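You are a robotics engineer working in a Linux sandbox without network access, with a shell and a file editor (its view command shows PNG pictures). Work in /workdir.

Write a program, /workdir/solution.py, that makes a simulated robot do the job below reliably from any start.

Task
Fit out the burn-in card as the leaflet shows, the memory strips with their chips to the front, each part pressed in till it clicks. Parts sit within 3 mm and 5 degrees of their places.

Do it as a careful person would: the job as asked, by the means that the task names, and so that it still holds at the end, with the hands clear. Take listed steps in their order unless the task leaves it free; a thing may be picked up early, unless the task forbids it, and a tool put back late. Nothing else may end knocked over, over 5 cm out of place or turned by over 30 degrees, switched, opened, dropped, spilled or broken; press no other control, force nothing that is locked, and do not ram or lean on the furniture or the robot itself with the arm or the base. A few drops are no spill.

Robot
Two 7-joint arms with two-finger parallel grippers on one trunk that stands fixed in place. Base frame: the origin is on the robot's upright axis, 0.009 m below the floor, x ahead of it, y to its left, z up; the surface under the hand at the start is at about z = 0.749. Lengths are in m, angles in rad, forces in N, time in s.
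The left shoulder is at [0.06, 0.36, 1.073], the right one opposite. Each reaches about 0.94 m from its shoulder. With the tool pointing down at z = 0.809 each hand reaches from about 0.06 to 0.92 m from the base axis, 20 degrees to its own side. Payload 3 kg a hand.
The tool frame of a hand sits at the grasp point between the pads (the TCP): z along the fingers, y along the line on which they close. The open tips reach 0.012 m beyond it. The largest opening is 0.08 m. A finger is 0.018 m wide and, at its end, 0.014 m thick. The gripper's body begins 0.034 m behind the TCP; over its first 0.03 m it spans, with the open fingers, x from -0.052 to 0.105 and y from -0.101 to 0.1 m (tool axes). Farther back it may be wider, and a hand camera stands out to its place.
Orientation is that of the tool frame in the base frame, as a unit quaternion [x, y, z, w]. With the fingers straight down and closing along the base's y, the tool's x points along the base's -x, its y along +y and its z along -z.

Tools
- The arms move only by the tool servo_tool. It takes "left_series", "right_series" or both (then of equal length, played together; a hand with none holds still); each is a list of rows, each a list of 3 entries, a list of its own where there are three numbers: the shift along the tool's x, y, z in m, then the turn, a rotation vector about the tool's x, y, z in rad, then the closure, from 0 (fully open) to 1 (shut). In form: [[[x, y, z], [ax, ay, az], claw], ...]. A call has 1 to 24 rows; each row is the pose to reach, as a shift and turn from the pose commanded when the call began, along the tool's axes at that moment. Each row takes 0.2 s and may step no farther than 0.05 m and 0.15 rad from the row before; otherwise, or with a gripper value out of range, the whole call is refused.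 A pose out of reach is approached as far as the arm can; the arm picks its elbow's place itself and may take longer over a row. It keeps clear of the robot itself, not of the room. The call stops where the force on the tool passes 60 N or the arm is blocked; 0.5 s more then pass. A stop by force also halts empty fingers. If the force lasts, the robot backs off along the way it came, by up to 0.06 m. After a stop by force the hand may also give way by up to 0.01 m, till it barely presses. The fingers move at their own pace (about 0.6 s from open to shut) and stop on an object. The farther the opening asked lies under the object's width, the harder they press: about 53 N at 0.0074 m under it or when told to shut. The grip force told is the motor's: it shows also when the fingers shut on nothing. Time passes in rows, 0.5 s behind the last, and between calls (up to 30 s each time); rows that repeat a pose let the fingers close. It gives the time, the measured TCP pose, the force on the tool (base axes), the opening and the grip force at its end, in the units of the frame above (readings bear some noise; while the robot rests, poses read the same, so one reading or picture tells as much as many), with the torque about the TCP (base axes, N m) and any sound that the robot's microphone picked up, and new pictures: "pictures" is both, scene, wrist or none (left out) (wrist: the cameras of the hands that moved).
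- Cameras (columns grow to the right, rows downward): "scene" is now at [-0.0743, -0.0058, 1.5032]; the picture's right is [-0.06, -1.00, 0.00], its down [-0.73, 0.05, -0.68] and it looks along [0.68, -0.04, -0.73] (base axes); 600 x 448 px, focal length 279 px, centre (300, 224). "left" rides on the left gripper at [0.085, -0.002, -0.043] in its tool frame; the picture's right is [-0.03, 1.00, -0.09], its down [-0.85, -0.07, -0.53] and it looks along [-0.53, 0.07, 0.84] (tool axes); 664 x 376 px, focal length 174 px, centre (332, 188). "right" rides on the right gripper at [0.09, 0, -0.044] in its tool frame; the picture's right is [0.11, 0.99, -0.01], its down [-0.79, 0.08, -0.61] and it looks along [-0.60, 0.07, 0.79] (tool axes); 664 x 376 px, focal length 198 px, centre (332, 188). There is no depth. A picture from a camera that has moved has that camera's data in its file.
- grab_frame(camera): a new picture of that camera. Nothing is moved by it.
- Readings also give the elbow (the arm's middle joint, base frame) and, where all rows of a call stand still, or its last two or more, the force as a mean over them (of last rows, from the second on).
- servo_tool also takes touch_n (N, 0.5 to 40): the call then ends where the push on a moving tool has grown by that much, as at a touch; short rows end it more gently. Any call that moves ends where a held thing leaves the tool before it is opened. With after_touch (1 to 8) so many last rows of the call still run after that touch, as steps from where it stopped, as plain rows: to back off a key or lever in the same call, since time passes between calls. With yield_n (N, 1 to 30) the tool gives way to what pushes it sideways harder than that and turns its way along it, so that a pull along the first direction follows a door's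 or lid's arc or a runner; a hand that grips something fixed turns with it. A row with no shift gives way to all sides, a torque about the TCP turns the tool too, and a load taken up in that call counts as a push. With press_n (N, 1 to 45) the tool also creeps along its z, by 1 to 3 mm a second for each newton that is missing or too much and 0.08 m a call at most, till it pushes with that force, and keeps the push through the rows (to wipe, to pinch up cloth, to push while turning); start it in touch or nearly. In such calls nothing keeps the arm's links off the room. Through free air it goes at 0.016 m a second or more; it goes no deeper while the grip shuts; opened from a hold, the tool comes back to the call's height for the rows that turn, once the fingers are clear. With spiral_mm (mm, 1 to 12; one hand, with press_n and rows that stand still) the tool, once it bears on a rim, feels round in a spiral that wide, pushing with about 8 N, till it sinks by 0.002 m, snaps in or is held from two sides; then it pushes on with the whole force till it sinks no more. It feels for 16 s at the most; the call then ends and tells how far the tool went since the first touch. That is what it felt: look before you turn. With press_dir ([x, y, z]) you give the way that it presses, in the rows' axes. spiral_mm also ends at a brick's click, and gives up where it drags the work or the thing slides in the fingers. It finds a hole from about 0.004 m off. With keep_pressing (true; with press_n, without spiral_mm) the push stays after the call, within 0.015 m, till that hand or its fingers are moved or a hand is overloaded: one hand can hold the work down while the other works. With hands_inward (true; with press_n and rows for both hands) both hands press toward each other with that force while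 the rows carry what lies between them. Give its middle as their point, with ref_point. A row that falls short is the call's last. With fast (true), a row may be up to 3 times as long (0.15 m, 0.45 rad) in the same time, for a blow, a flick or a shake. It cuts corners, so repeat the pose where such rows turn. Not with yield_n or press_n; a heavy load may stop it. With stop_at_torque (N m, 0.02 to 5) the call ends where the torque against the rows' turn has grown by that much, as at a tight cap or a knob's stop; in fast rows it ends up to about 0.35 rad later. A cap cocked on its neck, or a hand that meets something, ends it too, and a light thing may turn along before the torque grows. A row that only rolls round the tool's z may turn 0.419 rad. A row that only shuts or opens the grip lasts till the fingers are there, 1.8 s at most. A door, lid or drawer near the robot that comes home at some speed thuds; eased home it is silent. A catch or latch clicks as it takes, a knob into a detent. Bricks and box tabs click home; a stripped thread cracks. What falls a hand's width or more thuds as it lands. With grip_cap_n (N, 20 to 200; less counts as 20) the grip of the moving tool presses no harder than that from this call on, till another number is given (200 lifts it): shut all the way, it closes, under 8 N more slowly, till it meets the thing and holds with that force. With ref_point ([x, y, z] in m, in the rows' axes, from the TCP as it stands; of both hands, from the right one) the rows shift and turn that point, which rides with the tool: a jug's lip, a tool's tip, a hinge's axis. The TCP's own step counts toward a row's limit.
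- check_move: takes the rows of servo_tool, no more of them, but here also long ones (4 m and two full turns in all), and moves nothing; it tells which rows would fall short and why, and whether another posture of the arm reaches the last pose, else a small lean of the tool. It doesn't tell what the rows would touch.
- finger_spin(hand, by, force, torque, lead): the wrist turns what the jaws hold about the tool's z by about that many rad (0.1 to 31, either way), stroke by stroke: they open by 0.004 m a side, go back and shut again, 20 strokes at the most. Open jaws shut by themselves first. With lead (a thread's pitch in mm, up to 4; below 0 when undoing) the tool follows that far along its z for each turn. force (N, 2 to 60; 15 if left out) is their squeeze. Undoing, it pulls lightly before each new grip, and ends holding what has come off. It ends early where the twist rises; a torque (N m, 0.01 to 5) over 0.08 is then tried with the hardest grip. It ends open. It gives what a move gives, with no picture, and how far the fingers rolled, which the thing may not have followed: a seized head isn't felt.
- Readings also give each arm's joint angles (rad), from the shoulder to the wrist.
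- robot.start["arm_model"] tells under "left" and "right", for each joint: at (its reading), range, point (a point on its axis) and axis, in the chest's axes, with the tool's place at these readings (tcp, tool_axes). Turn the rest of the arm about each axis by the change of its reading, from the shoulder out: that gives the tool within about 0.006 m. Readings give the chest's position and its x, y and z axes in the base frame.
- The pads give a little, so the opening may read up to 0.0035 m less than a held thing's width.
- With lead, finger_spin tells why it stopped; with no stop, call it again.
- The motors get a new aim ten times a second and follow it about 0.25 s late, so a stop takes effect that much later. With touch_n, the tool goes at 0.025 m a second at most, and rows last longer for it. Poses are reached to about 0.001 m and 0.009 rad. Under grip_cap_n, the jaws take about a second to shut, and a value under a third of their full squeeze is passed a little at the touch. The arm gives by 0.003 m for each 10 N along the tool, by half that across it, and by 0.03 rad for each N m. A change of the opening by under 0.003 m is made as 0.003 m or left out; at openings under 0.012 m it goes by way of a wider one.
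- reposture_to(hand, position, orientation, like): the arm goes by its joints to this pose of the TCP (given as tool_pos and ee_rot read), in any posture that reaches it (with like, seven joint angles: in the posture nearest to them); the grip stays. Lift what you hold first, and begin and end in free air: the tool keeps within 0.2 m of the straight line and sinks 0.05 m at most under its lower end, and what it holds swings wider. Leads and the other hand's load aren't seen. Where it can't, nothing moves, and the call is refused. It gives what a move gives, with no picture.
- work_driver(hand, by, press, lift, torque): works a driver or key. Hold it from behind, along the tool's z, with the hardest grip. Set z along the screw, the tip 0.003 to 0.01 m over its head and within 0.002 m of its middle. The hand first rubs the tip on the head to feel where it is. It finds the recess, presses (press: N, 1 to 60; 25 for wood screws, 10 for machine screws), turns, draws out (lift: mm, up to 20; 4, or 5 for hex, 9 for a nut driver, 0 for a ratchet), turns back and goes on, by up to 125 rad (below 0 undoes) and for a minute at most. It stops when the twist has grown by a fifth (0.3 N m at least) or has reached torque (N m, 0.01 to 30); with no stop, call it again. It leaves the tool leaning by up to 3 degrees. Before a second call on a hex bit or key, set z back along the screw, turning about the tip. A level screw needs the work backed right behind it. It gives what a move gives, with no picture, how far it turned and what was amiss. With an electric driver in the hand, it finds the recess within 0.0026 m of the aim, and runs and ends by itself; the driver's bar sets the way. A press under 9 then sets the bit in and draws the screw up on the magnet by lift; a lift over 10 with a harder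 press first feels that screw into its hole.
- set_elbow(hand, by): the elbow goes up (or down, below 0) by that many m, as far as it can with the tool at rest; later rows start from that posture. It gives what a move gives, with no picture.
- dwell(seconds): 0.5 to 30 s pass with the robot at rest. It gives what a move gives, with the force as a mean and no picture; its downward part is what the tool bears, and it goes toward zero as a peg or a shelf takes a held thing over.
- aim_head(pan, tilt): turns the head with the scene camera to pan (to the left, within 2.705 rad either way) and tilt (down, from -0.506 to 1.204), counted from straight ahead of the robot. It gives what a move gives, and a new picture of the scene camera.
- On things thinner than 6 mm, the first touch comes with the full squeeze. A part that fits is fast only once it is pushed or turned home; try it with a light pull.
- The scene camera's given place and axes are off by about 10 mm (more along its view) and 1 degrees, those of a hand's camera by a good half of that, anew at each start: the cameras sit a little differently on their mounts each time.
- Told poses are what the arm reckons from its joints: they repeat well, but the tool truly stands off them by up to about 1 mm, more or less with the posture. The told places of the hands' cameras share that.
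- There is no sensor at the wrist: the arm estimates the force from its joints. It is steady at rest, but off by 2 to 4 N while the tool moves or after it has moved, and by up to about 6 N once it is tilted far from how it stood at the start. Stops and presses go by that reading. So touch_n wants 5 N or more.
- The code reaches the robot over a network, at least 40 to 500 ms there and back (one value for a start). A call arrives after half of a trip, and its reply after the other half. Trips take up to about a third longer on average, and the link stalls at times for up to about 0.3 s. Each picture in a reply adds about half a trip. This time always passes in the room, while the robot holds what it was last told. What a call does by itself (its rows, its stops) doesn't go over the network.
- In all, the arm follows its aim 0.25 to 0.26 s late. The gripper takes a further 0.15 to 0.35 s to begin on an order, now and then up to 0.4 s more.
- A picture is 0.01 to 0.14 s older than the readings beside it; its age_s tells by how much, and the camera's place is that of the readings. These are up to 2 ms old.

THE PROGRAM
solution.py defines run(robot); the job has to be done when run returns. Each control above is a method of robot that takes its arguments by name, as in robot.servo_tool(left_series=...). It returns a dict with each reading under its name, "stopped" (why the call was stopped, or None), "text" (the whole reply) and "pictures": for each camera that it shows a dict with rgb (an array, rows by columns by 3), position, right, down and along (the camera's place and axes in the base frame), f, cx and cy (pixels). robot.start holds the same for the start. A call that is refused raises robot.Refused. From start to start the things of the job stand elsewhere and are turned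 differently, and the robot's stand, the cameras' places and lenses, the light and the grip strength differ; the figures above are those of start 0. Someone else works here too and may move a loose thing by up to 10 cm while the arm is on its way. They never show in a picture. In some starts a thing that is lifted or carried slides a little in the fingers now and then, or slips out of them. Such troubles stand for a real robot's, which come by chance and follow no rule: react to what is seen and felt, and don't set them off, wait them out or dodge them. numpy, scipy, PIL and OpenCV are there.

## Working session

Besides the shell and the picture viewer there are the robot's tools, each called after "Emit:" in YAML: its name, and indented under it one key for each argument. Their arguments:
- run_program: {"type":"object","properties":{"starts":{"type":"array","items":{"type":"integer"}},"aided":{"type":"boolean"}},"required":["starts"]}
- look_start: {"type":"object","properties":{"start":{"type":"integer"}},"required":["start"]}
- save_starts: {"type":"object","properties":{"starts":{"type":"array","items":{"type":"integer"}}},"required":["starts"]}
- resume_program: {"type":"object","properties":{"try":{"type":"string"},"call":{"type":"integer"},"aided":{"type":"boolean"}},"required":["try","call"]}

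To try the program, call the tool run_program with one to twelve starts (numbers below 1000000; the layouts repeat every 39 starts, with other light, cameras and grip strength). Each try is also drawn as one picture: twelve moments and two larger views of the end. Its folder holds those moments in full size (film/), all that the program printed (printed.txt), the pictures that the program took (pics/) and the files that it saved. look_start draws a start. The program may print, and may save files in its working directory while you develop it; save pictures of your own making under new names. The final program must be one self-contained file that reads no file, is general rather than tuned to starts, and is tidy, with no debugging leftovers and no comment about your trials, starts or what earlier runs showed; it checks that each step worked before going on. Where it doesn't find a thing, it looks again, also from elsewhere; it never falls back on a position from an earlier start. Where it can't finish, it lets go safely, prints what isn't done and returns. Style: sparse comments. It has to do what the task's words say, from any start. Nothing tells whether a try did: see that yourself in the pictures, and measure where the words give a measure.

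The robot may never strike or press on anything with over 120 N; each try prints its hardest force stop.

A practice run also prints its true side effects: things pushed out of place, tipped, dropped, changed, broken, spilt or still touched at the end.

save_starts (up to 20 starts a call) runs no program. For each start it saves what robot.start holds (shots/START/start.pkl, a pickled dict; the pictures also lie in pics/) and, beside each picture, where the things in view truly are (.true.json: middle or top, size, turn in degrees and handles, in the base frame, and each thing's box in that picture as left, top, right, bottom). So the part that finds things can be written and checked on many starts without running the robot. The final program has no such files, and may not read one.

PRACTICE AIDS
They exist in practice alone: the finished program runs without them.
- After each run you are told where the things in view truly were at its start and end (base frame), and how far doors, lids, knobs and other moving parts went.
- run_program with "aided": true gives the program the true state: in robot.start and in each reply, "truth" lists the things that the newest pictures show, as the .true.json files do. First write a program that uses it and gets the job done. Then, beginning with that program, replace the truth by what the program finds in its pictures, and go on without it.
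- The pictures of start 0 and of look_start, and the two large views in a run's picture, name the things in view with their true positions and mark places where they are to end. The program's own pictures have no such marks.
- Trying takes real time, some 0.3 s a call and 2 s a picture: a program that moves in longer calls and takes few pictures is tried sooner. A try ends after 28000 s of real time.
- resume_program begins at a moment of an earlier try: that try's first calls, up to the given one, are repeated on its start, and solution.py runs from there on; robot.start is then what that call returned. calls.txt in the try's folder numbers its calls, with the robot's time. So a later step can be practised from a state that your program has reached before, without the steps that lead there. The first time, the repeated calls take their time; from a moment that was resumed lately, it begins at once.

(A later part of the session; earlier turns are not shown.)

```bash
cd /workdir && cat src/35_card.py src/38_room.py src/40_parts.py
```

```text
# ---------------------------------------------------------------- finding the card

def opponent(rgb):
    r, g, b = cv2.split(np.sqrt(cv2.GaussianBlur(rgb.astype(np.float32), (0, 0), .8)))
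    return cv2.merge([(r + g + b) / 3, 2 * (r - g), 2 * (g - b)])


@lru_cache
def card_drawing():
    drawing = np.full((301, 301, 3), COLOURS['mat'], np.uint8)
    for material, points in card_solids():
        outline = cv2.convexHull(((points[points[:, 2] < 10, :2] + 150) * 16).astype(np.int32))
        cv2.fillConvexPoly(drawing, outline, COLOURS[material], shift=4)
    return opponent(drawing)


def match_patch(shot, image, T, scale, middle, half, reach, cell):
    """How like the card's drawing around middle the picture gets within reach, and where."""
    half, reach = np.array(half) // cell, reach // cell
    patch = sample(card_drawing(), np.dstack(np.meshgrid(*[np.arange(-h, h + 1) * cell for h in half])) + middle + 150)
    T = T @ frame(np.r_[middle, 7] * scale)
    flat = shot.flatten(image, T, cell * scale, half + reach)
    _, likeness, _, place = cv2.minMaxLoc(cv2.matchTemplate(flat, patch, cv2.TM_CCOEFF_NORMED))
    return likeness, apply(T, np.r_[np.subtract(place, reach), 0] * cell * scale)


def spot_card(shot, T, reach):
    """The card's apparent pose and scale within reach of T, and the likeness."""
    image = opponent(shot.rgb)
    stages = [(range(-180, 180, 6), (.88, .97, 1.06), reach)] if reach > 50 else []
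    for yaws, scales, reach in stages + [((-4, -2, 0, 2, 4), np.arange(.8, 1.16, .03), 45)]:
        tries = [(T @ frame(R=turn(Z * yaw)), scale) for yaw, scale in itertools.product(yaws, scales)]
        likeness, place, T, scale = max((match_patch(shot, image, *each, (0, 0), (108, 90), reach, 3) + each
                                         for each in tries), key=lambda found: found[0])
        T = frame([*place[:2], T[2, 3]], T[:3, :3])
    return T, scale, likeness


def match_sockets(shot, T):
    """Points of the card and where the picture shows them, in the form of match_edges."""
    T, scale, _ = spot_card(shot, T, 45)
    image, middles = opponent(shot.rgb), [(-76, -52), (-26, -52), (24, -52), (77, -50), (83, 8), (83, 58)]
    places = [match_patch(shot, image, T, scale, middle, (20, 22), 11, 1)[1] for middle in middles]
    points = np.c_[middles, np.full(6, 7)]
    return np.repeat(points, 2, 0), np.repeat(shot.project(np.array(places)), 2, 0), np.tile(np.eye(2), (6, 1)), 12


def calibrate(shots, T, scale, scale_spread):
    """Finds a camera's error and colour balance with the card's pose and scale; also gives the share of agreeing edges."""
    def residuals(x):
        for k, shot in enumerate(shots):
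            shot.correct(x[7:13] + np.r_[x[13 + 3 * k:16 + 3 * k], 0, 0, 0])
        return misses(shots, matches, nudged(T, x), x[6] / 100)

    def card_at(x):
        return nudged(T, x) @ np.diag([x[6] / 100] * 3 + [1])

    card, camera = Shape(card_solids(), spacing=2), shots[0].camera
    x = prior = np.r_[np.zeros(6), scale * 100, np.zeros(6 + 3 * len(shots))]
    spread = [30, 30, 30, .001, .001, 10, scale_spread, 10, 10, 10, 1, 1, 1] + [.1] * 3 * len(shots)
    matches = [match_sockets(shot, T) for shot in shots]
    for soft in (20, 4, 2, 1):
        x, _ = solve(residuals, x, prior, spread, soft)
    residuals(x)
    rims = apply(card_at(x), np.array([(u, v, 7.3) for u in (-84, -76, -68, -34, -26, -18) for v in (-63, -41)]))
    white = np.median(np.vstack([sample(shot.rgb, shot.project(rims)[None])[0] for shot in shots]), 0)
    camera.gain = (200 / np.maximum(white, 40)).astype(np.float32)
    for reach in (3, 2, 1.5, 1.2, 1.2):
        residuals(x)
        matches = [match_edges(shot, card, card_at(x), reach) for shot in shots]
        x, _ = solve(residuals, x, prior, spread, reach / 4)
    camera.error = x[7:13]
    return nudged(T, x), x[6] / 100, agreement(residuals(x), matches)


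# ---------------------------------------------------------------- what is in the way

def stereo(a, b):
    """Points seen in two shots, the second from a little to the right of the first."""
    right = unit(b.eye - a.eye)
    down = unit(np.cross(a.pose[:3, 2], right))
    height, width = a.open.shape
    lens = np.array([[a.f, 0, width / 2 + 80], [0, a.f, height / 2], [0, 0, 1]])
    rays = np.array([right, down, np.cross(right, down)]).T @ inv(lens)
    images, masks, slopes = [], [], []
    for shot in (a, b):
        image = np.dstack([cv2.GaussianBlur(np.sqrt(shot.rgb * 255.).astype(np.uint8), (0, 0), .6), shot.open])
        image = cv2.warpPerspective(image, shot.matrix[:, :3] @ rays, (width + 80, height),
                                    flags=cv2.INTER_CUBIC | cv2.WARP_INVERSE_MAP, borderMode=cv2.BORDER_REPLICATE)
        images.append(image[..., :3].copy())
        masks.append(image[..., 3].copy())
        slopes.append(cv2.Sobel(images[-1], cv2.CV_32F, 1, 0))
    matcher = cv2.StereoSGBM_create(0, 80, 5, 600, 4800, 1, 31, 10, 40, 2, cv2.STEREO_SGBM_MODE_HH)
    shift = matcher.compute(*images) / 16
    v, u = np.indices(shift.shape)
    partner = np.dstack([u - shift, v])
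    p, q = slopes[0], sample(slopes[1], partner)
    pq, pp, qq = (cv2.blur(product.sum(2), (5, 5)) for product in (p * q, p * p, q * q))
    good = (shift > a.f / 10) & (masks[0] * sample(masks[1], partner) > 0) & (pq > .6 * np.sqrt((pp + 150) * (qq + 150)))
    return a.eye + np.dstack([u, v, good])[good] @ rays.T * a.f * norm(b.eye - a.eye) / shift[good, None]


def carve(points, shots):
    """Drops the points through which a shot sees the mat."""
    for shot in shots:
        u, v = np.clip(shot.project(points) + .5, 0, np.subtract(shot.bare.shape[::-1], 1)).astype(int).T
        points = points[shot.bare[v, u] == 0]
    return points


class Relief:
    """A height map."""

    def __init__(self, low, high, cell, heights=-1e3):
        self.low, self.high, self.cell = np.array(low), np.array(high), cell
        self.heights = np.full(((self.high - self.low) / cell).astype(int), heights, np.float32)

    def cells(self, points):
        return tuple(np.clip(((points[..., k] - self.low[k]) / self.cell + .5).astype(int), 0, size - 1)
                     for k, size in enumerate(self.heights.shape))

    def add_points(self, points):
        np.maximum.at(self.heights, self.cells(points), points[:, 2].astype(np.float32))
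        return self

    def add_solids(self, solids):
        for points in solids:
            window = tuple(slice(k.min(), k.max() + 1) for k in self.cells(points))
            planes = ConvexHull(points).equations
            side = (np.dstack(np.mgrid[window]) * self.cell + self.low) @ planes[:, :2].T + planes[:, 3] - .3
            up = planes[:, 2] > .01
            top = (-side[..., up] / planes[up, 2]).min(2)
            top[(side + top[..., None] * planes[:, 2]).max(2) > .01] = -1e3
            self.heights[window] = np.maximum(self.heights[window], top)
        return self

    def grown(self, margin):
        disc = cv2.getStructuringElement(cv2.MORPH_ELLIPSE, (2 * round(margin / self.cell) + 1,) * 2)
        return Relief(self.low, self.high, self.cell, cv2.dilate(self.heights, disc) + margin)

    def depth(self, points):
        return self.heights[self.cells(points)] - points[..., 2]


# ---------------------------------------------------------------- finding the parts

TONES = (36, 36, 24)
FLAT = (3, 3, .3, .01, .01, 2)
BOTH_WAYS = frame(R=turn([0 * Z, 180 * Z]))
FACES_UP = turn([[0, 0, 0], [90, 0, 0], [0, 90, 0], [180, 0, 0], [-90, 0, 0], [0, -90, 0]])


def tone_of(rgb):
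    r, g, b = np.moveaxis(np.log(rgb + 14 + .25 * rgb.max(-1, keepdims=True)), -1, 0)
    bins = (r - g + 1) / .07, (g - b + 1) / .07, (np.log(rgb.mean(-1) + 14) - 2.6) / .14
    return np.ravel_multi_index([k.astype(int) for k in bins], TONES, mode='clip')


def tone_shares(tones):
    counts = np.bincount(tones.ravel(), minlength=np.prod(TONES)).reshape(TONES) / max(tones.size, 1)
    return ndimage.gaussian_filter(counts, .7).ravel().astype(np.float32)


@lru_cache
def tones_of(material):
    """How often a material shows each tone under varied dye, shade and glare."""
    random, count, colour = np.random.default_rng(0), 200000, np.array(COLOURS[material])
    dyed = np.maximum(random.normal(colour, .035 * colour + .1 * np.ptp(colour), (count, 3)), 0)
    shade = np.exp(random.uniform(*((-1.7, .6) if material in METALS else (-1.2, .2)), (count, 1)))
    glare = random.exponential(40 if colour.max() > 150 else 15, (count, 1))
    return tone_shares(tone_of(np.minimum(np.hypot(dyed * shade, glare), 300)))


def colour_odds(shot, materials, known, surroundings, window=np.s_[:, :]):
    """Log odds that each pixel shows each material, and neither the surroundings nor one of the known solids."""
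    tones = tone_of(np.maximum((shot.smooth()[window] / 16) ** 2 - 8, 0))
    usual = tone_shares(tones[surroundings[window] > 0])[tones] + 2e-5
    for material in {material for material, _ in known} - METALS:
        cover = np.zeros_like(shot.open)
        for points in (points for other, points in known if other == material):
            shot.paint(cover, points, 1)
        usual += cv2.dilate(cover, None)[window] * tones_of(material)[tones]
    odds = [np.log(np.clip(tones_of(material)[tones] / usual, .7 if material in METALS else .1, 10)) for material in materials]
    return np.array(odds) * shot.open[window]


def edge_field(image):
    """The strength (up to 1) and doubled direction of the edge at each pixel."""
    dx, dy = np.atleast_3d(cv2.Sobel(image, -1, 1, 0), cv2.Sobel(image, -1, 0, 1))
    xx, xy, yy = (dx * dx).sum(2), (dx * dy).sum(2), (dy * dy).sum(2)
    return np.dstack([yy - xx, -2 * xy]) / (xx + yy + 3000)[..., None]


class Evidence:
    """Rates poses of a shape near a place by colours and edges."""

    def __init__(self, shots, shape, place, known):
        self.shape, self.views = shape, []
        radius = norm(shape.corners, axis=1).max() + 45
        for shot in shots:
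            if not shot.sees(place[None])[0]:
                continue
            outline = shot.project(place + CORNERS * [radius, radius, 25])
            low, high = np.clip([outline.min(0), outline.max(0)], 0, shot.open.shape[::-1]).astype(int)
            window = np.s_[low[1]:high[1], low[0]:high[0]]
            surroundings = shot.open.copy()
            shot.paint(surroundings, place + rod(0, 0, -5, 15, radius - 42), 0)
            odds = colour_odds(shot, shape.materials, known, surroundings, window)
            field = edge_field(shot.smooth()[window]) * shot.open[window][..., None]
            matrix = shot.matrix - np.outer([*low, 0], shot.matrix[2])
            self.views.append((shot.eye, matrix, odds, field))

    @lru_cache(4)
    def blurred(self, blur):
        return [(cv2.GaussianBlur(np.vstack(odds), (0, 0), blur), cv2.GaussianBlur(field, (0, 0), blur))
                for _, _, odds, field in self.views]

    def rate(self, poses, blur):
        """Sums the colour odds over the faces and the agreement along the edges, as a mean over the views."""
        faces, materials, areas, edges, along, lengths = self.shape.aspects
        points = np.c_[np.vstack([faces, edges, along]), np.arange(len(faces) + 2 * len(edges)) < len(faces) + len(edges)]
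        colours = outlines = np.zeros(len(poses))
        for (eye, matrix, odds, _), (stack, field) in zip(self.views, self.blurred(blur)):
            sight = (np.einsum('ni,nij->nj', eye - poses[:, :3, 3], poses[:, :3, :3]) @ SIGHTS.T).argmax(1)
            q = np.swapaxes(matrix @ poses, 0, 1).astype(np.float32) @ points.T.astype(np.float32)
            f, e, a = np.split(q, [len(faces), len(faces) + len(edges)], 2)
            rows = np.clip(f[1] / f[2], 0, odds.shape[1] - 1) + (materials * odds.shape[1]).astype(np.float32)
            colours = colours + (cv2.remap(stack, f[0] / f[2], rows, cv2.INTER_LINEAR) * areas[sight]).sum(1)
            uv = e[:2] / e[2]
            du, dv = a[:2] - uv * a[2]
            c, s = cv2.split(cv2.remap(field, *uv, cv2.INTER_LINEAR))
            found = (c * (du * du - dv * dv) + 2 * s * du * dv) / (du * du + dv * dv + 1)
            outlines = outlines + ((found - .15) * lengths[sight]).sum(1)
        return (colours + 8 * outlines) / max(len(self.views), 1)


def search_poses(evidence, seeds, spread, table=0, axes=np.eye(3), free=1):
    """Climbs from the seeds along the free axes, dropping the worse ones; gives the best distinct poses."""
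    random, size = np.random.default_rng(0), np.ptp(evidence.shape.corners, axis=0)
    steps = np.r_[1, 1, 1, [160 / norm(size)] * 3] * free * np.kron(np.eye(2), axes)
    corners = evidence.shape.corners[ConvexHull(evidence.shape.corners).vertices]
    scores = np.concatenate([evidence.rate(seeds[k:k + 1000], 2) for k in range(0, len(seeds), 1000)])
    seeds = seeds[np.argsort(-scores)[:200]]
    for keep, children, strides, blur in ((60, 6, (spread, spread / 2, 2, 2), 2), (24, 14, (2, 2, 1.5, 1.5), 1.4),
                                          (5, 24, (1.2, 1, .8, .6, .4, .3), .7)):
        for stride in strides:
            moves = random.normal(0, stride, (len(seeds) * children, 7))
            moves[::children] = 0
            tries = nudged(np.repeat(seeds, children, 0), moves[:, :6] @ steps.T)
            tries = tries @ frame(R=turn(moves[:, 6:] * X * np.min(free) * 80 / norm(size[1:])))
            sunk = np.maximum(table - 1.5 - (tries[:, 2, :3] @ corners.T).min(1) - tries[:, 2, 3], 0)
            scores = (evidence.rate(tries, blur) - 40 * sunk).reshape(len(seeds), children)
            seeds = tries[np.arange(len(seeds)) * children + scores.argmax(1)]
        ranked, kept = seeds[np.argsort(-scores.max(1))], []
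        while len(ranked) and len(kept) < keep:
            kept.append(ranked[0])
            alike = (ranked[:, :3, 2] @ ranked[0, :3, 2] > .96) & (abs(ranked[:, :3, 0] @ ranked[0, :3, 0]) > .96)
            ranked = ranked[~alike | (norm(ranked[:, :3, 3] - ranked[0, :3, 3], axis=1) > 2.5)]
        seeds = np.array(kept)
    return seeds


def levelled(shape, T):
    """The pose turned so that the shape lies on its nearest broad side."""
    hull = ConvexHull(shape.corners)
    a, b, c = np.moveaxis(shape.corners[hull.simplices], 1, 0)
    normals = hull.equations[norm(np.cross(b - a, c - a), axis=1) > hull.area / 25, :3] @ T[:3, :3].T
    return nudged(T, np.r_[0, 0, 0, swing(normals[normals[:, 2].argmin()], -Z)])


def best_fit(shots, evidence, poses, spread, axes=np.eye(3)):
    """Fits the poses to the edges, then shakes the best one out of any false hold."""
    fits = [fit_edges(shots, evidence.shape, T, spread, axes) for T in poses]
    ratings = evidence.rate(np.array([T for T, _ in fits]), .7)
    best = fits[np.argmax(ratings / (abs(ratings).max() + 1) + [share for _, share in fits])]
    for shake in np.random.default_rng(0).normal(0, .6, (10, 6)) * np.minimum(spread, 3) @ np.kron(np.eye(2), axes).T:
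        if .3 < best[1] < .72:
            fit = fit_edges(shots, evidence.shape, nudged(best[0], shake), spread, axes)
            best = max(best, fit, key=lambda each: each[1])
    return best


def resting_poses(shape, place, faces, offsets, pitch):
    rests = frame(np.outer(-(faces[:, 2] @ shape.corners.T).min(1), Z), faces)
    yaws = frame(place, turn(np.outer(range(0, 360, pitch), Z)))
    return (yaws[:, None, None] @ frame(list(itertools.product(*offsets)))[:, None] @ rests).reshape(-1, 4, 4)


def locate(shots, shape, place, table, known):
    """The likeliest pose of a part lying near the place, and the share of its edges that agree."""
    if np.ptp(shape.corners) > 100:
        seeds = resting_poses(shape, place, FACES_UP[[1, 4]], ((-18, 0, 18), range(-30, 31, 6), (-3, 12)), 8)
    else:
        seeds = resting_poses(shape, place, FACES_UP, ((-6, 0, 6), (-6, 0, 6), (-4, 2, 10)), 15)
    evidence = Evidence(shots[::2], shape, place, known)
    T, share = best_fit(shots, evidence, search_poses(evidence, seeds, 4, table), [2, 2, 2, 8, 8, 8])
    rest, rest_share = best_fit(shots, evidence, [levelled(shape, T)], [2, 2, 2, .01, .01, 8])
    return (rest, rest_share) if rest_share > share - .05 and norm(difference(rest, T)[3:]) < 15 else (T, share)


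def locate_holder(shots, shape, place, table):
    seeds = resting_poses(shape, [*place[:2], table], FACES_UP[:1], (range(-30, 31, 10), range(-30, 31, 10), [0]), 6)
    evidence = Evidence(shots[::2], shape, place, ())
    T = search_poses(evidence, seeds, 4, free=[1, 1, 0, 0, 0, 1])[0]
    return max((fit_edges(shots, shape, T @ way, FLAT) for way in BOTH_WAYS), key=lambda fit: fit[1])


def stripes(grey):
    fine = 12 * (cv2.GaussianBlur(grey, (0, 0), .5) - cv2.GaussianBlur(grey, (0, 0), .9))
    order = norm(cv2.GaussianBlur(edge_field(fine[..., None]), (0, 0), 1.5), axis=2)
    return 5 * cv2.morphologyEx(order, cv2.MORPH_OPEN, np.ones((12, 12))) ** 2


def likely_places(shots, kind, middle, reach, known):
    """Places within reach where the kind's colour, or the heat sink's fins, stand out; the best first."""
    material, cell = MODELS[kind][0][0], 2.5
    size = {'holder': 55, 'strip': 40, 'fuse': 4}.get(kind, 7) / cell
    levels, half = (5, 14, 22, 30), int(reach / cell)
    sums = np.zeros((len(levels), 2 * half + 1, 2 * half + 1, 2), np.float32)
    for shot in shots:
        v, u = np.indices(shot.open.shape)
        steepness = np.maximum(-np.dstack([u, v, shot.open]) @ inv(shot.matrix[:, :3])[2], 0)
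        weight = np.minimum(220 * steepness / (shot.eye[2] - middle[2]), 1.2) ** 4 * shot.open
        look = shot.smooth()[..., 1] if kind == 'sink' else np.maximum(colour_odds(shot, [material], known, shot.open)[0], -.5)
        image = np.dstack([look, weight]).astype(np.float32)
        for total, level in zip(sums, levels):
            value, weight = cv2.split(shot.flatten(image, frame(middle + level * Z), cell / 2, [2 * half] * 2))
            total += cv2.pyrDown(np.dstack([(stripes(value) if kind == 'sink' else value) * weight, weight]))
    means = sums[..., 0] / (sums[..., 1] + .3)
    scores = np.max([cv2.GaussianBlur(mean, (0, 0), size) - cv2.GaussianBlur(mean, (0, 0), 2.5 * size) for mean in means], 0)
    v, u = np.nonzero((scores == ndimage.maximum_filter(scores, 17)) & (scores > .03) & (means.max(0) > -.3))
    offsets = np.c_[u - half, v - half, 0 * u + 5] * cell
    return middle + offsets[np.argsort(-scores[v, u] / (1 + (norm(offsets, axis=1) / (.7 * reach)) ** 4))]


def greenness(shot):
    r, g, b = cv2.split(shot.smooth())
    return np.clip((g - np.maximum(r, b)) / 8, 0, 1)


def standing_strips(shots, place, table, scale):
    """The poses of the upright strips near the place, found by their bright top edges."""
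    greens, lines, strips = [greenness(shot) for shot in shots], [], []
    ridges = [green * np.minimum(.3 + cv2.morphologyEx(green * shot.smooth()[..., 1], cv2.MORPH_TOPHAT, np.ones((5, 5))) / 25, 1)
              for shot, green in zip(shots, greens)]
    for level in range(29, 46, 2):
        middle = np.r_[place[:2], table + level]
        total, count = cv2.split(sum(shot.flatten(np.dstack([ridge * shot.open, shot.open]), frame(middle), 1, (140, 140))
                                     for shot, ridge in zip(shots, ridges)))
        mean = total / np.maximum(count, .6 * len(shots))
        for yaw in np.arange(0, 180, .75):
            rows = cv2.warpAffine(mean, cv2.getRotationMatrix2D((140, 140), yaw, 1), mean.shape)
            rows = cv2.blur(rows, (2 * int(67 * scale) + 1, 1), borderType=cv2.BORDER_CONSTANT)
            lines += [(rows[v].max(), frame(middle, turn(Z * yaw)) @ frame([rows[v].argmax() - 140, v - 140, -14.3 * scale]))
                      for v in np.flatnonzero(rows.max(1) > .65)]
    chips = np.array([(x, 0, z) for x in np.arange(-3.5, 4) * 15.3 for z in (2, 5)]) * scale
    for _, T in sorted(lines, key=lambda line: -line[0]):
        if all(abs((T - other)[:3, 3] @ other[:3, 1]) > 12 for other in strips):
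            sides = [(unit(shot.eye - T[:3, 3]) @ T[:3, 1], sample(green, shot.project(apply(T, chips))[None]).mean())
                     for shot, green in zip(shots, greens)]
            vote = sum(side ** 3 * (green - .4) for side, green in sides)
            strips.append(T @ frame(R=turn(Z * 180 * (vote < 0))))
    return strips


def locate_held(shots, shape, poses):
    """A part's pose in the tool frame, from the other hand's shots, which are all off by one small shift.

    Also gives the share of the edges that agree and that shift, in the camera's axes.
    """
    def residuals(x):
        for shot in shots:
            shot.correct(shot.camera.error + np.r_[x[6:], 0, 0, 0])
        return misses(shots, matches, nudged(T, x))

    slides = itertools.product(range(-6, 7, 3), [0], range(-6, 13, 3), [0], range(-48, 49, 8), [0])
    slides = nudged(np.eye(4), np.array(list(slides)))
    evidence = Evidence(shots, shape, poses[0][:3, 3], ())
    found = search_poses(evidence, np.vstack([slides @ T for T in poses]), 1.5, free=[1, .2, 1, 0, 1, 0])
    T, _ = best_fit(shots, evidence, [*poses, *found], [2, 1, 2, 1, 5, 1])
    x = np.zeros(9)
    for reach in (4, 3, 2, 1.5, 1.2):
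        matches = [match_edges(shot, shape, nudged(T, x), reach) for shot in shots]
        x, _ = solve(residuals, x, 0, [2, 1, 2, 2, 5, 2, .5, .5, .5], reach / 4)
        errors = residuals(x)
    return nudged(T, x), agreement(errors * .7, matches), x[6:]
```

```bash
cd /workdir && cat src/45_bench.py src/50_arm.py
```

```text
# ---------------------------------------------------------------- the bench

class Bench:
    """What is known of the card, the plug holder and everything else on the bench."""

    def __init__(self):
        self.card, self.scale, self.holder = frame([650, 0, 755]), 1., None
        self.fitted, self.pairs, self.cloud = [], [], np.zeros((0, 3))
        self.chart()

    @property
    def table(self):
        return self.card[2, 3] - BOARD * self.scale

    def shape(self, kind):
        return shape_of(kind, self.scale)

    def seats(self, kind, mouth):
        """The poses in which a part may sit in its socket."""
        seat = self.card @ frame((mouth - PLUNGE[kind] * Z) * self.scale - self.shape(kind).corners[:, 2].min() * Z)
        return seat @ BOTH_WAYS[:1 if kind == 'strip' else 2]

    def card_solids(self):
        solids = [(material, points * self.scale) for material, points in card_solids()]
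        return solids + [solid for kind, T in self.fitted for solid in placed(self.shape(kind).solids, T)]

    def known(self):
        holder = [] if self.holder is None else placed(self.shape('holder').solids, self.holder)
        return placed(self.card_solids(), self.card) + holder

    def see(self, shots):
        """Takes in stereo pairs of shots."""
        points = np.vstack([stereo(a, b) for a, b in zip(shots[::2], shots[1::2])])
        points = np.vstack([self.cloud, points[points[:, 2] > self.table + 3]])
        _, distinct = np.unique((points / 1.4).astype(int) @ [2 ** 24, 2 ** 12, 1], return_index=True)
        self.cloud = carve(points[distinct], shots)
        self.chart()

    def beside(self, solids, margin):
        """The cloud without the points over or under the solids."""
        return self.cloud[Relief(*AREA).add_solids(solids).grown(margin).depth(self.cloud) < -500]

    def chart(self, modelled=(), margin=5, others=()):
        """Draws the height maps, in which the others stand in for the cloud at the modelled solids."""
        self.exact = Relief(*AREA, self.table).add_solids([points for _, points in self.known()] + list(others))
        cloud = self.beside([apply(self.card, self.card_solids()[0][1]), *modelled], margin)
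        self.seen = Relief(*AREA).add_points(cloud[self.exact.grown(4).depth(cloud) < 0])
        heights = np.maximum(self.seen.heights, np.where(self.exact.heights > self.table + .1, self.exact.heights, -1e3))
        self.near, self.wide = Relief(*AREA, heights).grown(3), Relief(*AREA, np.maximum(heights, self.table)).grown(12)

    def crowding(self, poses, gap):
        """A cost for how near the hand comes to things in each pose; endless where it would hit them."""
        costs = []
        for k in range(0, len(poses), 200):
            fingers, body = (apply(poses[k:k + 200], points) for points in hand_points(round(gap)))
            hits = (self.exact.depth(fingers).max(1) > .5) | (self.near.depth(body).max(1) > 0)
            hits |= body[..., 2].min(1) < self.table + 3
            cost = np.clip(self.near.depth(fingers), 0, 6).sum(1) / 120 + np.clip(self.seen.depth(fingers), 0, 8).sum(1) / 25
            costs += list(np.where(hits, np.inf, cost + np.clip(self.wide.depth(body).max(1), 0, 12) / 8))
        return np.array(costs)

    def in_sight(self, place, eyes):
        rays = place + 12 * Z + unit(eyes - place)[:, None] * np.arange(45, 200, 4)[:, None]
        return (self.near.depth(rays) > 0).sum(1) < 2


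@lru_cache
def shape_of(kind, scale):
    return Shape(MODELS[kind], scale, {'holder': 3, 'strip': 2}.get(kind, 1.2))


def placed(solids, T):
    return [(material, apply(T, points)) for material, points in solids]


# ---------------------------------------------------------------- ways to hold a part

AREA = (200, -750), (1200, 750), 1.5
SLACK = 7


def skin(solids, spacing):
    points, random = [], np.random.default_rng(0)
    for corners in solids:
        for a, b, c in corners[ConvexHull(corners).simplices]:
            points += list(random.dirichlet([.5] * 3, int(2 * norm(np.cross(b - a, c - a)) / spacing ** 2)) @ [a, b, c])
    _, distinct = np.unique(np.round(np.array(points) / spacing), axis=0, return_index=True)
    return np.vstack([*solids, np.array(points)[distinct]])


@lru_cache
def hand_points(gap):
    solids = hand_solids(gap)
    return skin(solids[-4:], 3.5), skin(solids[:-4], 15)


@lru_cache
def hand_relief(gap):
    """The room that a hand takes up while it comes along its z and closes to the gap."""
    area, solids = ((-200, -200), (200, 200), .5), hand_solids(gap)
    relief = Relief(*area).add_solids(solids[-4:] + hand_solids(gap + SLACK)[-4:]).grown(1.2)
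    relief.heights = np.maximum(relief.heights, Relief(*area).add_solids(solids[:-4]).grown(6).heights)
    return relief


def hold_costs(grips, half):
    """Costs of tool poses in a part's frame: for a weak hold, and for pressing the part in like that."""
    weak, awkward = [], []
    for grip in grips:
        across = np.eye(3)[abs(grip[:3, 1]).argmax()]
        face = face_points(tuple(half * (1 - across)))
        x, _, z = ((face - grip[:3, 3]) @ grip[:3, :3]).T
        contact = face[(abs(x) < 8.4) & (z > -9.5) & (z < 11.6)]
        share = min(len(contact) / np.prod(np.minimum(4 * half * (1 - across) + 1, 34)), 1)
        middle = contact.mean(0) if len(contact) else half
        weak.append(.6 * (1 / share - 1) + norm(middle) / 40 if share > .15 else np.inf)
        awkward.append(norm(middle[:2]) * (6 / half[0]) + 8 * (1 + grip[2, 2]) if grip[2, 2] < -.74 else np.inf)
    return np.array(weak), np.array(awkward)


@lru_cache
def face_points(half):
    return np.array(list(itertools.product(*[np.linspace(-h, h, int(4 * h) + 1) for h in half])))


@lru_cache
def grips_of(kind, scale):
    """For each way of closing on the part: the width, tool poses in the part's frame, and their two costs."""
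    half, groups = np.array(BODY[kind]) * scale / 2, []
    sides = (0, 10, 20, 32, 45) if kind == 'strip' else (0, 4, 8, 10, 12)
    offsets = itertools.product(sorted({*sides, *np.negative(sides)}), [0], np.array([-7, -4, -2.5, -1, .8, 2, 4, 6.5]) - 12)
    offsets = frame(list(offsets))
    for axis in (Y, Z) if kind == 'strip' else (X, Y):
        width, start = 2 * half @ axis, Y if axis[2] else -Z
        turns = [turn(axis * k) @ np.c_[np.cross(way * axis, start), way * axis, start]
                 for k in range(0, 360, 10) for way in (1, -1)]
        grips = (frame(R=np.array(turns))[:, None] @ offsets).reshape(-1, 4, 4)
        closed = Relief((-200, -200), (200, 200), .5).add_solids(hand_solids(width + 2.6))
        grips = grips[[closed.depth(apply(T, shape_of(kind, scale).edge)).max() < -2 for T in inv(grips)]]
        weak, awkward = hold_costs(grips, half)
        groups.append((width, *(each[weak < np.inf] for each in (grips, weak, awkward))))
    return groups


def best_takers(grips, width, takers):
    """For each grip, the cheapest of the takers (cost, width, grip) for which it leaves room, and the cost."""
    costs, choices = np.full(len(grips), np.inf), np.zeros(len(grips), int)
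    points = np.vstack([*hand_points(round(width)), hand_points(round(width + SLACK))[0]])
    tips = np.array([(x, y * (width / 2 + 1), z) for x in (-8, 8) for y in (-1, 1) for z in (-9, 2, 11)])
    for index, (cost, other_width, other) in enumerate(takers):
        apart = np.degrees(np.arccos(np.clip(grips[:, :3, 2] @ other[:3, 2], -1, 1)))
        total = cost + ((apart - 85) / 35) ** 2
        k = np.flatnonzero((apart > 45) & (total < costs - .1))
        for some in (tips, points[::12], points):
            k = k[hand_relief(other_width).depth(apply(inv(other) @ grips[k], some)).max(1) < 0]
        costs[k], choices[k] = total[k], index
    return costs, choices


# ---------------------------------------------------------------- the arms

class Arm:
    def __init__(self, job, name, side):
        self.job, self.name, self.side = job, name, side
        self.shoulder = np.array([60, 360 * side, 1073])
        self.home = frame([400, 480 * side, 1020], tool(180))
        self.camera, self.offset = Camera(), np.zeros(3)
        self.aim, self.jaws = self.pose, 80
        self.load = self.grip = None

    def read(self, what):
        return np.array(self.job.reply[f'{self.name}_{what}'])

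    @property
    def other(self):
        return next(arm for arm in self.job.arms if arm is not self)

    @property
    def pose(self):
        return frame(self.read('tool_pos') * 1000 + self.offset, Rotation.from_quat(self.read('ee_rot')).as_matrix())

    @property
    def gap(self):
        return float(self.read('opening')) * 1000

    @property
    def carried(self):
        return [apply(inv(self.grip), self.load.corners)] if self.load else []

    def posture(self, T):
        """With the elbow up: the wrist's distance from the shoulder, its bend, and its twist from mid-range."""
        z = T[..., :3, 2]
        back = T[..., :3, 3] - 207 * z - self.shoulder
        out = unit(back * [1, 1, 0])
        for _ in range(4):
            wrist = back - 88 * out
            stretch, ahead = norm(wrist, axis=-1, keepdims=True), unit(wrist * [1, 1, 0])
            dip = np.arccos(np.minimum((stretch ** 2 + 47624) / (786 * stretch), 1)) + .21 - np.arcsin(unit(wrist)[..., 2:])
            forearm = ahead * np.cos(dip) - Z * np.sin(dip)
            hinge = unit(np.cross(forearm, z) + .06 * np.cross(Z, ahead))
            out = unit(np.cross(z, hinge))
        return stretch[..., 0], angle(forearm, z, hinge), wrap(45 - self.side * angle(out, -T[..., :3, 0], z))

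    def strain(self, T):
        """0 for an easy pose, over 1 for one that is likely out of reach."""
        stretch, bend, twist = self.posture(T)
        x, y, _ = np.moveaxis(T[..., :3, 3] - 207 * T[..., :3, 2], -1, 0)
        return np.max([0 * bend, (stretch - 670) / 42, (360 - stretch) / 90, (abs(twist) - 120) / 36, (25 - bend) / 45,
                       (330 - x) / 70, (-self.side * y - 130) / 100], 0)

    def coordinates(self, T):
        """Place, lean and azimuth of a tool pose, the azimuth counted the way that the wrist winds."""
        lean = swing(-Z, T[:3, 2])
        rough = heading(T[:3, 3] - 200 * T[:3, 2] - self.shoulder) + 180 + self.side * (self.posture(T)[2] - 45)
        return np.r_[T[:3, 3], lean, rough + wrap(heading(turn(-lean) @ T[:3, 0]) - rough)]

    def line(self, start, goal, step=40):
        a = self.coordinates(start)
        d = self.coordinates(goal) - a
        count = int(max(norm(d[:3]) / step, (norm(d[3:6]) + abs(d[6])) / 7.5)) + 1
        return [frame(c[:3], turn(c[3:6]) @ tool(c[6])) for c in a + np.outer(np.arange(1, count + 1) / count, d)]

    def route(self, goal):
        """Up, across at a height that clears everything, and down."""
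        fingers, body = hand_points(round(self.gap))
        points = np.vstack([fingers[::5], body] + ([skin(self.carried, 8)] if self.load else []))
        level = min(self.aim[2, 3], goal[2, 3])
        while True:
            start, end = (shifted(T, max(level - T[2, 3], 0) * Z) for T in (self.aim, goal))
            depth = self.job.bench.wide.depth(apply(np.array(self.line(start, end, 15)), points)).max() + 8
            if depth < 0 or level > 1080:
                return self.line(self.aim, start) + self.line(start, end) + [end] + self.line(end, goal, 25) + [goal]
            level += depth + 3

    def rows(self, poses):
        rows, v = [], np.zeros(3)
        for D in inv(self.aim) @ np.array(poses):
            short = turn_of(D[:3, :3])
            v = min(short, short - 360 * unit(short), key=lambda w: norm(w - v))
            rows.append([(D[:3, 3] / 1000).tolist(), np.radians(v).tolist(), float(1 - self.jaws / 80)])
        return {f'{self.name}_series': rows}

    def reaches(self, goal):
        path = self.line(self.aim, goal)
        path = path[::-1][::len(path) // 6 + 1][::-1]
        text = self.job.robot.check_move(**self.rows(path + [goal]))['text']
        if 'other arm' in text and (self.other.load or self.other.park()):
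            return bool(self.other.load) or self.reaches(goal)
        if 'short by' in text: log('check', len(path) + 1, np.round(self.posture(goal)), text[:130])  #D
        return 'short by' not in text

    def play(self, poses, **options):
        """Follows the poses; tells whether the move ended early."""
        for k in range(0, len(poses), 24):
            chunk = poses[k:k + 24]
            reply = self.job.note(self.job.robot.servo_tool(**self.rows(chunk), **options))
            early = bool(reply['stopped']) or 'out of reach' in reply['text']
            if early and not ('touch_n' in options and 'as much as' in str(reply['stopped'])): log('!', self.name, chunk[-1][:3, 3].round(), str(reply['stopped'])[:200], [l[:200] for l in reply['text'].split('\n') if 'out of reach' in l])  #D
            self.aim = self.pose if early else chunk[-1]
            if self.load and self.gap < min(self.held_gap / 2, self.held_gap - 1):
                raise Trouble('it slipped out of the fingers')
            if early:
                return True
        return False

    def go(self, goal, step=40):
        if self.play(self.line(self.aim, goal, step) + [goal]) and not self.is_at(goal):
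            raise Trouble('the arm was held up')

    def is_at(self, goal):
        return norm(difference(self.pose, goal)) < 3

    def travel(self, goal, together=False):
        if not together:
            self.other.park()
        for _ in range(3):
            self.play(self.route(goal))
            if self.is_at(goal):
                return
            self.aim = self.pose
        raise Trouble('the arm was held up')

    def park(self):
        """Gets out of the way; tells whether that took a move."""
        away = not self.is_at(self.home)
        if away:
            self.travel(self.home, True)
        return away

    def come_in(self, goal):
        """Joins the other hand from the side."""
        self.travel(shifted(goal, [0, 120 * self.side, 30]), True)
        self.go(goal, 30)

    def back_off(self):
        self.go(shifted(self.aim, [0, 130 * self.side, 30]))

    def feel(self, way, step, force=7):
        """Shifts the tool till it meets something; gives the way that is left."""
        goal, rest = shifted(self.aim, way), self.read('ft_force')
        for _ in range(4):
            if not self.play(self.line(self.aim, goal, step), touch_n=force):
                return 0.
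            left = (goal - self.pose)[:3, 3] @ unit(way)
            if norm(difference(self.pose, shifted(goal, -left * unit(way)))) < 2:
                self.aim = shifted(goal, -left * unit(way))
            if (rest - self.read('ft_force')) @ unit(way) > force / 2:
                break
        return left

    def set_jaws(self, gap, **options):
        self.jaws = gap
        self.play([self.aim] * 2, **options)

    def close_on(self, shape, T, width):
        """Grips the part at T; a strip is held only lightly by its edges."""
        edgewise = abs(self.aim[:3, 1] @ T[:3, 2]) > .7
        self.set_jaws(0, grip_cap_n=20 if edgewise else 200)
        log('  closed', round(width, 1), round(self.gap, 1), self.read('grasp_force'), self.read('ft_force'))  #D
        if not max(width - 4, .4) < self.gap < width + 2:
            self.let_go(width + SLACK)
            raise Trouble('the fingers missed it')
        self.load, self.grip, self.held_gap = shape, centred(inv(T) @ self.pose), self.gap

    def let_go(self, gap=None):
        self.load = None
        self.set_jaws(gap or min(self.gap + SLACK + 1, 80))
        self.go(self.aim @ frame(-30 * Z), 8)

    def shoot(self, base=np.eye(4)):
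        picture = self.job.robot.grab_frame(camera=self.name)['pictures'][self.name]
        shot, solids = Shot(picture, self.camera, base @ frame(self.offset)), hand_solids(self.gap)
        shot.cover([apply(base @ self.pose, points) for points in solids[:1] + solids[-4:] + self.carried])
        return shot

    def shoot_pair(self, baseline):
        first = self.shoot()
        self.go(self.aim @ frame(Y * baseline))
        return [first, self.shoot()]

    def views(self, place, distance, count, baseline):
        """Brings the camera to free viewpoints of the place, the first from above and the others from unlike sides."""
        bench, random = self.job.bench, self.job.random
        choices = itertools.product(np.arange(0, 360, 20) + random.uniform(0, 20), (-15, 0, 15, 30, 45), (-22, 0, 14, 26), (1, 1.3))
        choices = np.array(list(choices))
        poses = np.array([viewpoint(place, azimuth, tilt, distance * far, down) for azimuth, tilt, down, far in choices])
        eyes = apply(poses, EYE[None])[:, 0]
        sights, strain = unit(eyes - place), np.maximum(self.strain(poses), self.strain(poses @ frame(Y * baseline)))
        costs = strain / 3 + abs(choices[:, 1]) / 250 + abs(choices[:, 2]) / 130 + choices[:, 3] + abs(self.posture(poses)[2]) / 900
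        points = np.vstack([each[::3] for each in hand_points(80)])
        points = np.vstack([points, points + Y * baseline])
        k = np.flatnonzero((strain < .9) & (sights[:, 2] > .62) & bench.in_sight(place, eyes) & (poses[:, 2, 3] > bench.table + 55))
        k, done = k[bench.wide.depth(apply(poses[k], points)).max(1) < -8], []
        while len(k) and len(done) < count:
            gain = np.min([np.minimum(norm(sights[k] - sight, axis=1), .6 + .4 * n) - .4 * n for n, sight in enumerate(done)], 0) \
                if done else -np.maximum(norm(sights[k] - Z, axis=1), .15)
            best = k[np.argmax(2 * gain - costs[k])]
            k = k[k != best]
            if self.reaches(poses[best]):
                self.travel(poses[best])
                if self.jaws < 80:
                    self.set_jaws(80)
                done.append(sights[best])
                yield

    def look(self, place, distance, count):
        baseline = distance / 5.8
        return [shot for _ in self.views(place, distance, count, baseline) for shot in self.shoot_pair(baseline)]


EYE = np.array([87., 0, -43])


def viewpoint(target, azimuth, tilt, distance, down=0):
    """The tool pose from which the hand's camera has the target that many degrees below its middle."""
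    R, slant = tool(azimuth, tilt), np.radians(34 + down)
    return frame(target - R @ (EYE + distance * np.array([-np.sin(slant), 0, np.cos(slant)])), R)


def centred(grip):
    """The grip as it is once the fingers have squared and centred the part."""
    axis = np.round(grip[:3, 1])
    return nudged(grip, np.r_[-axis * (grip[:3, 3] @ axis), swing(grip[:3, 1], axis)])
```

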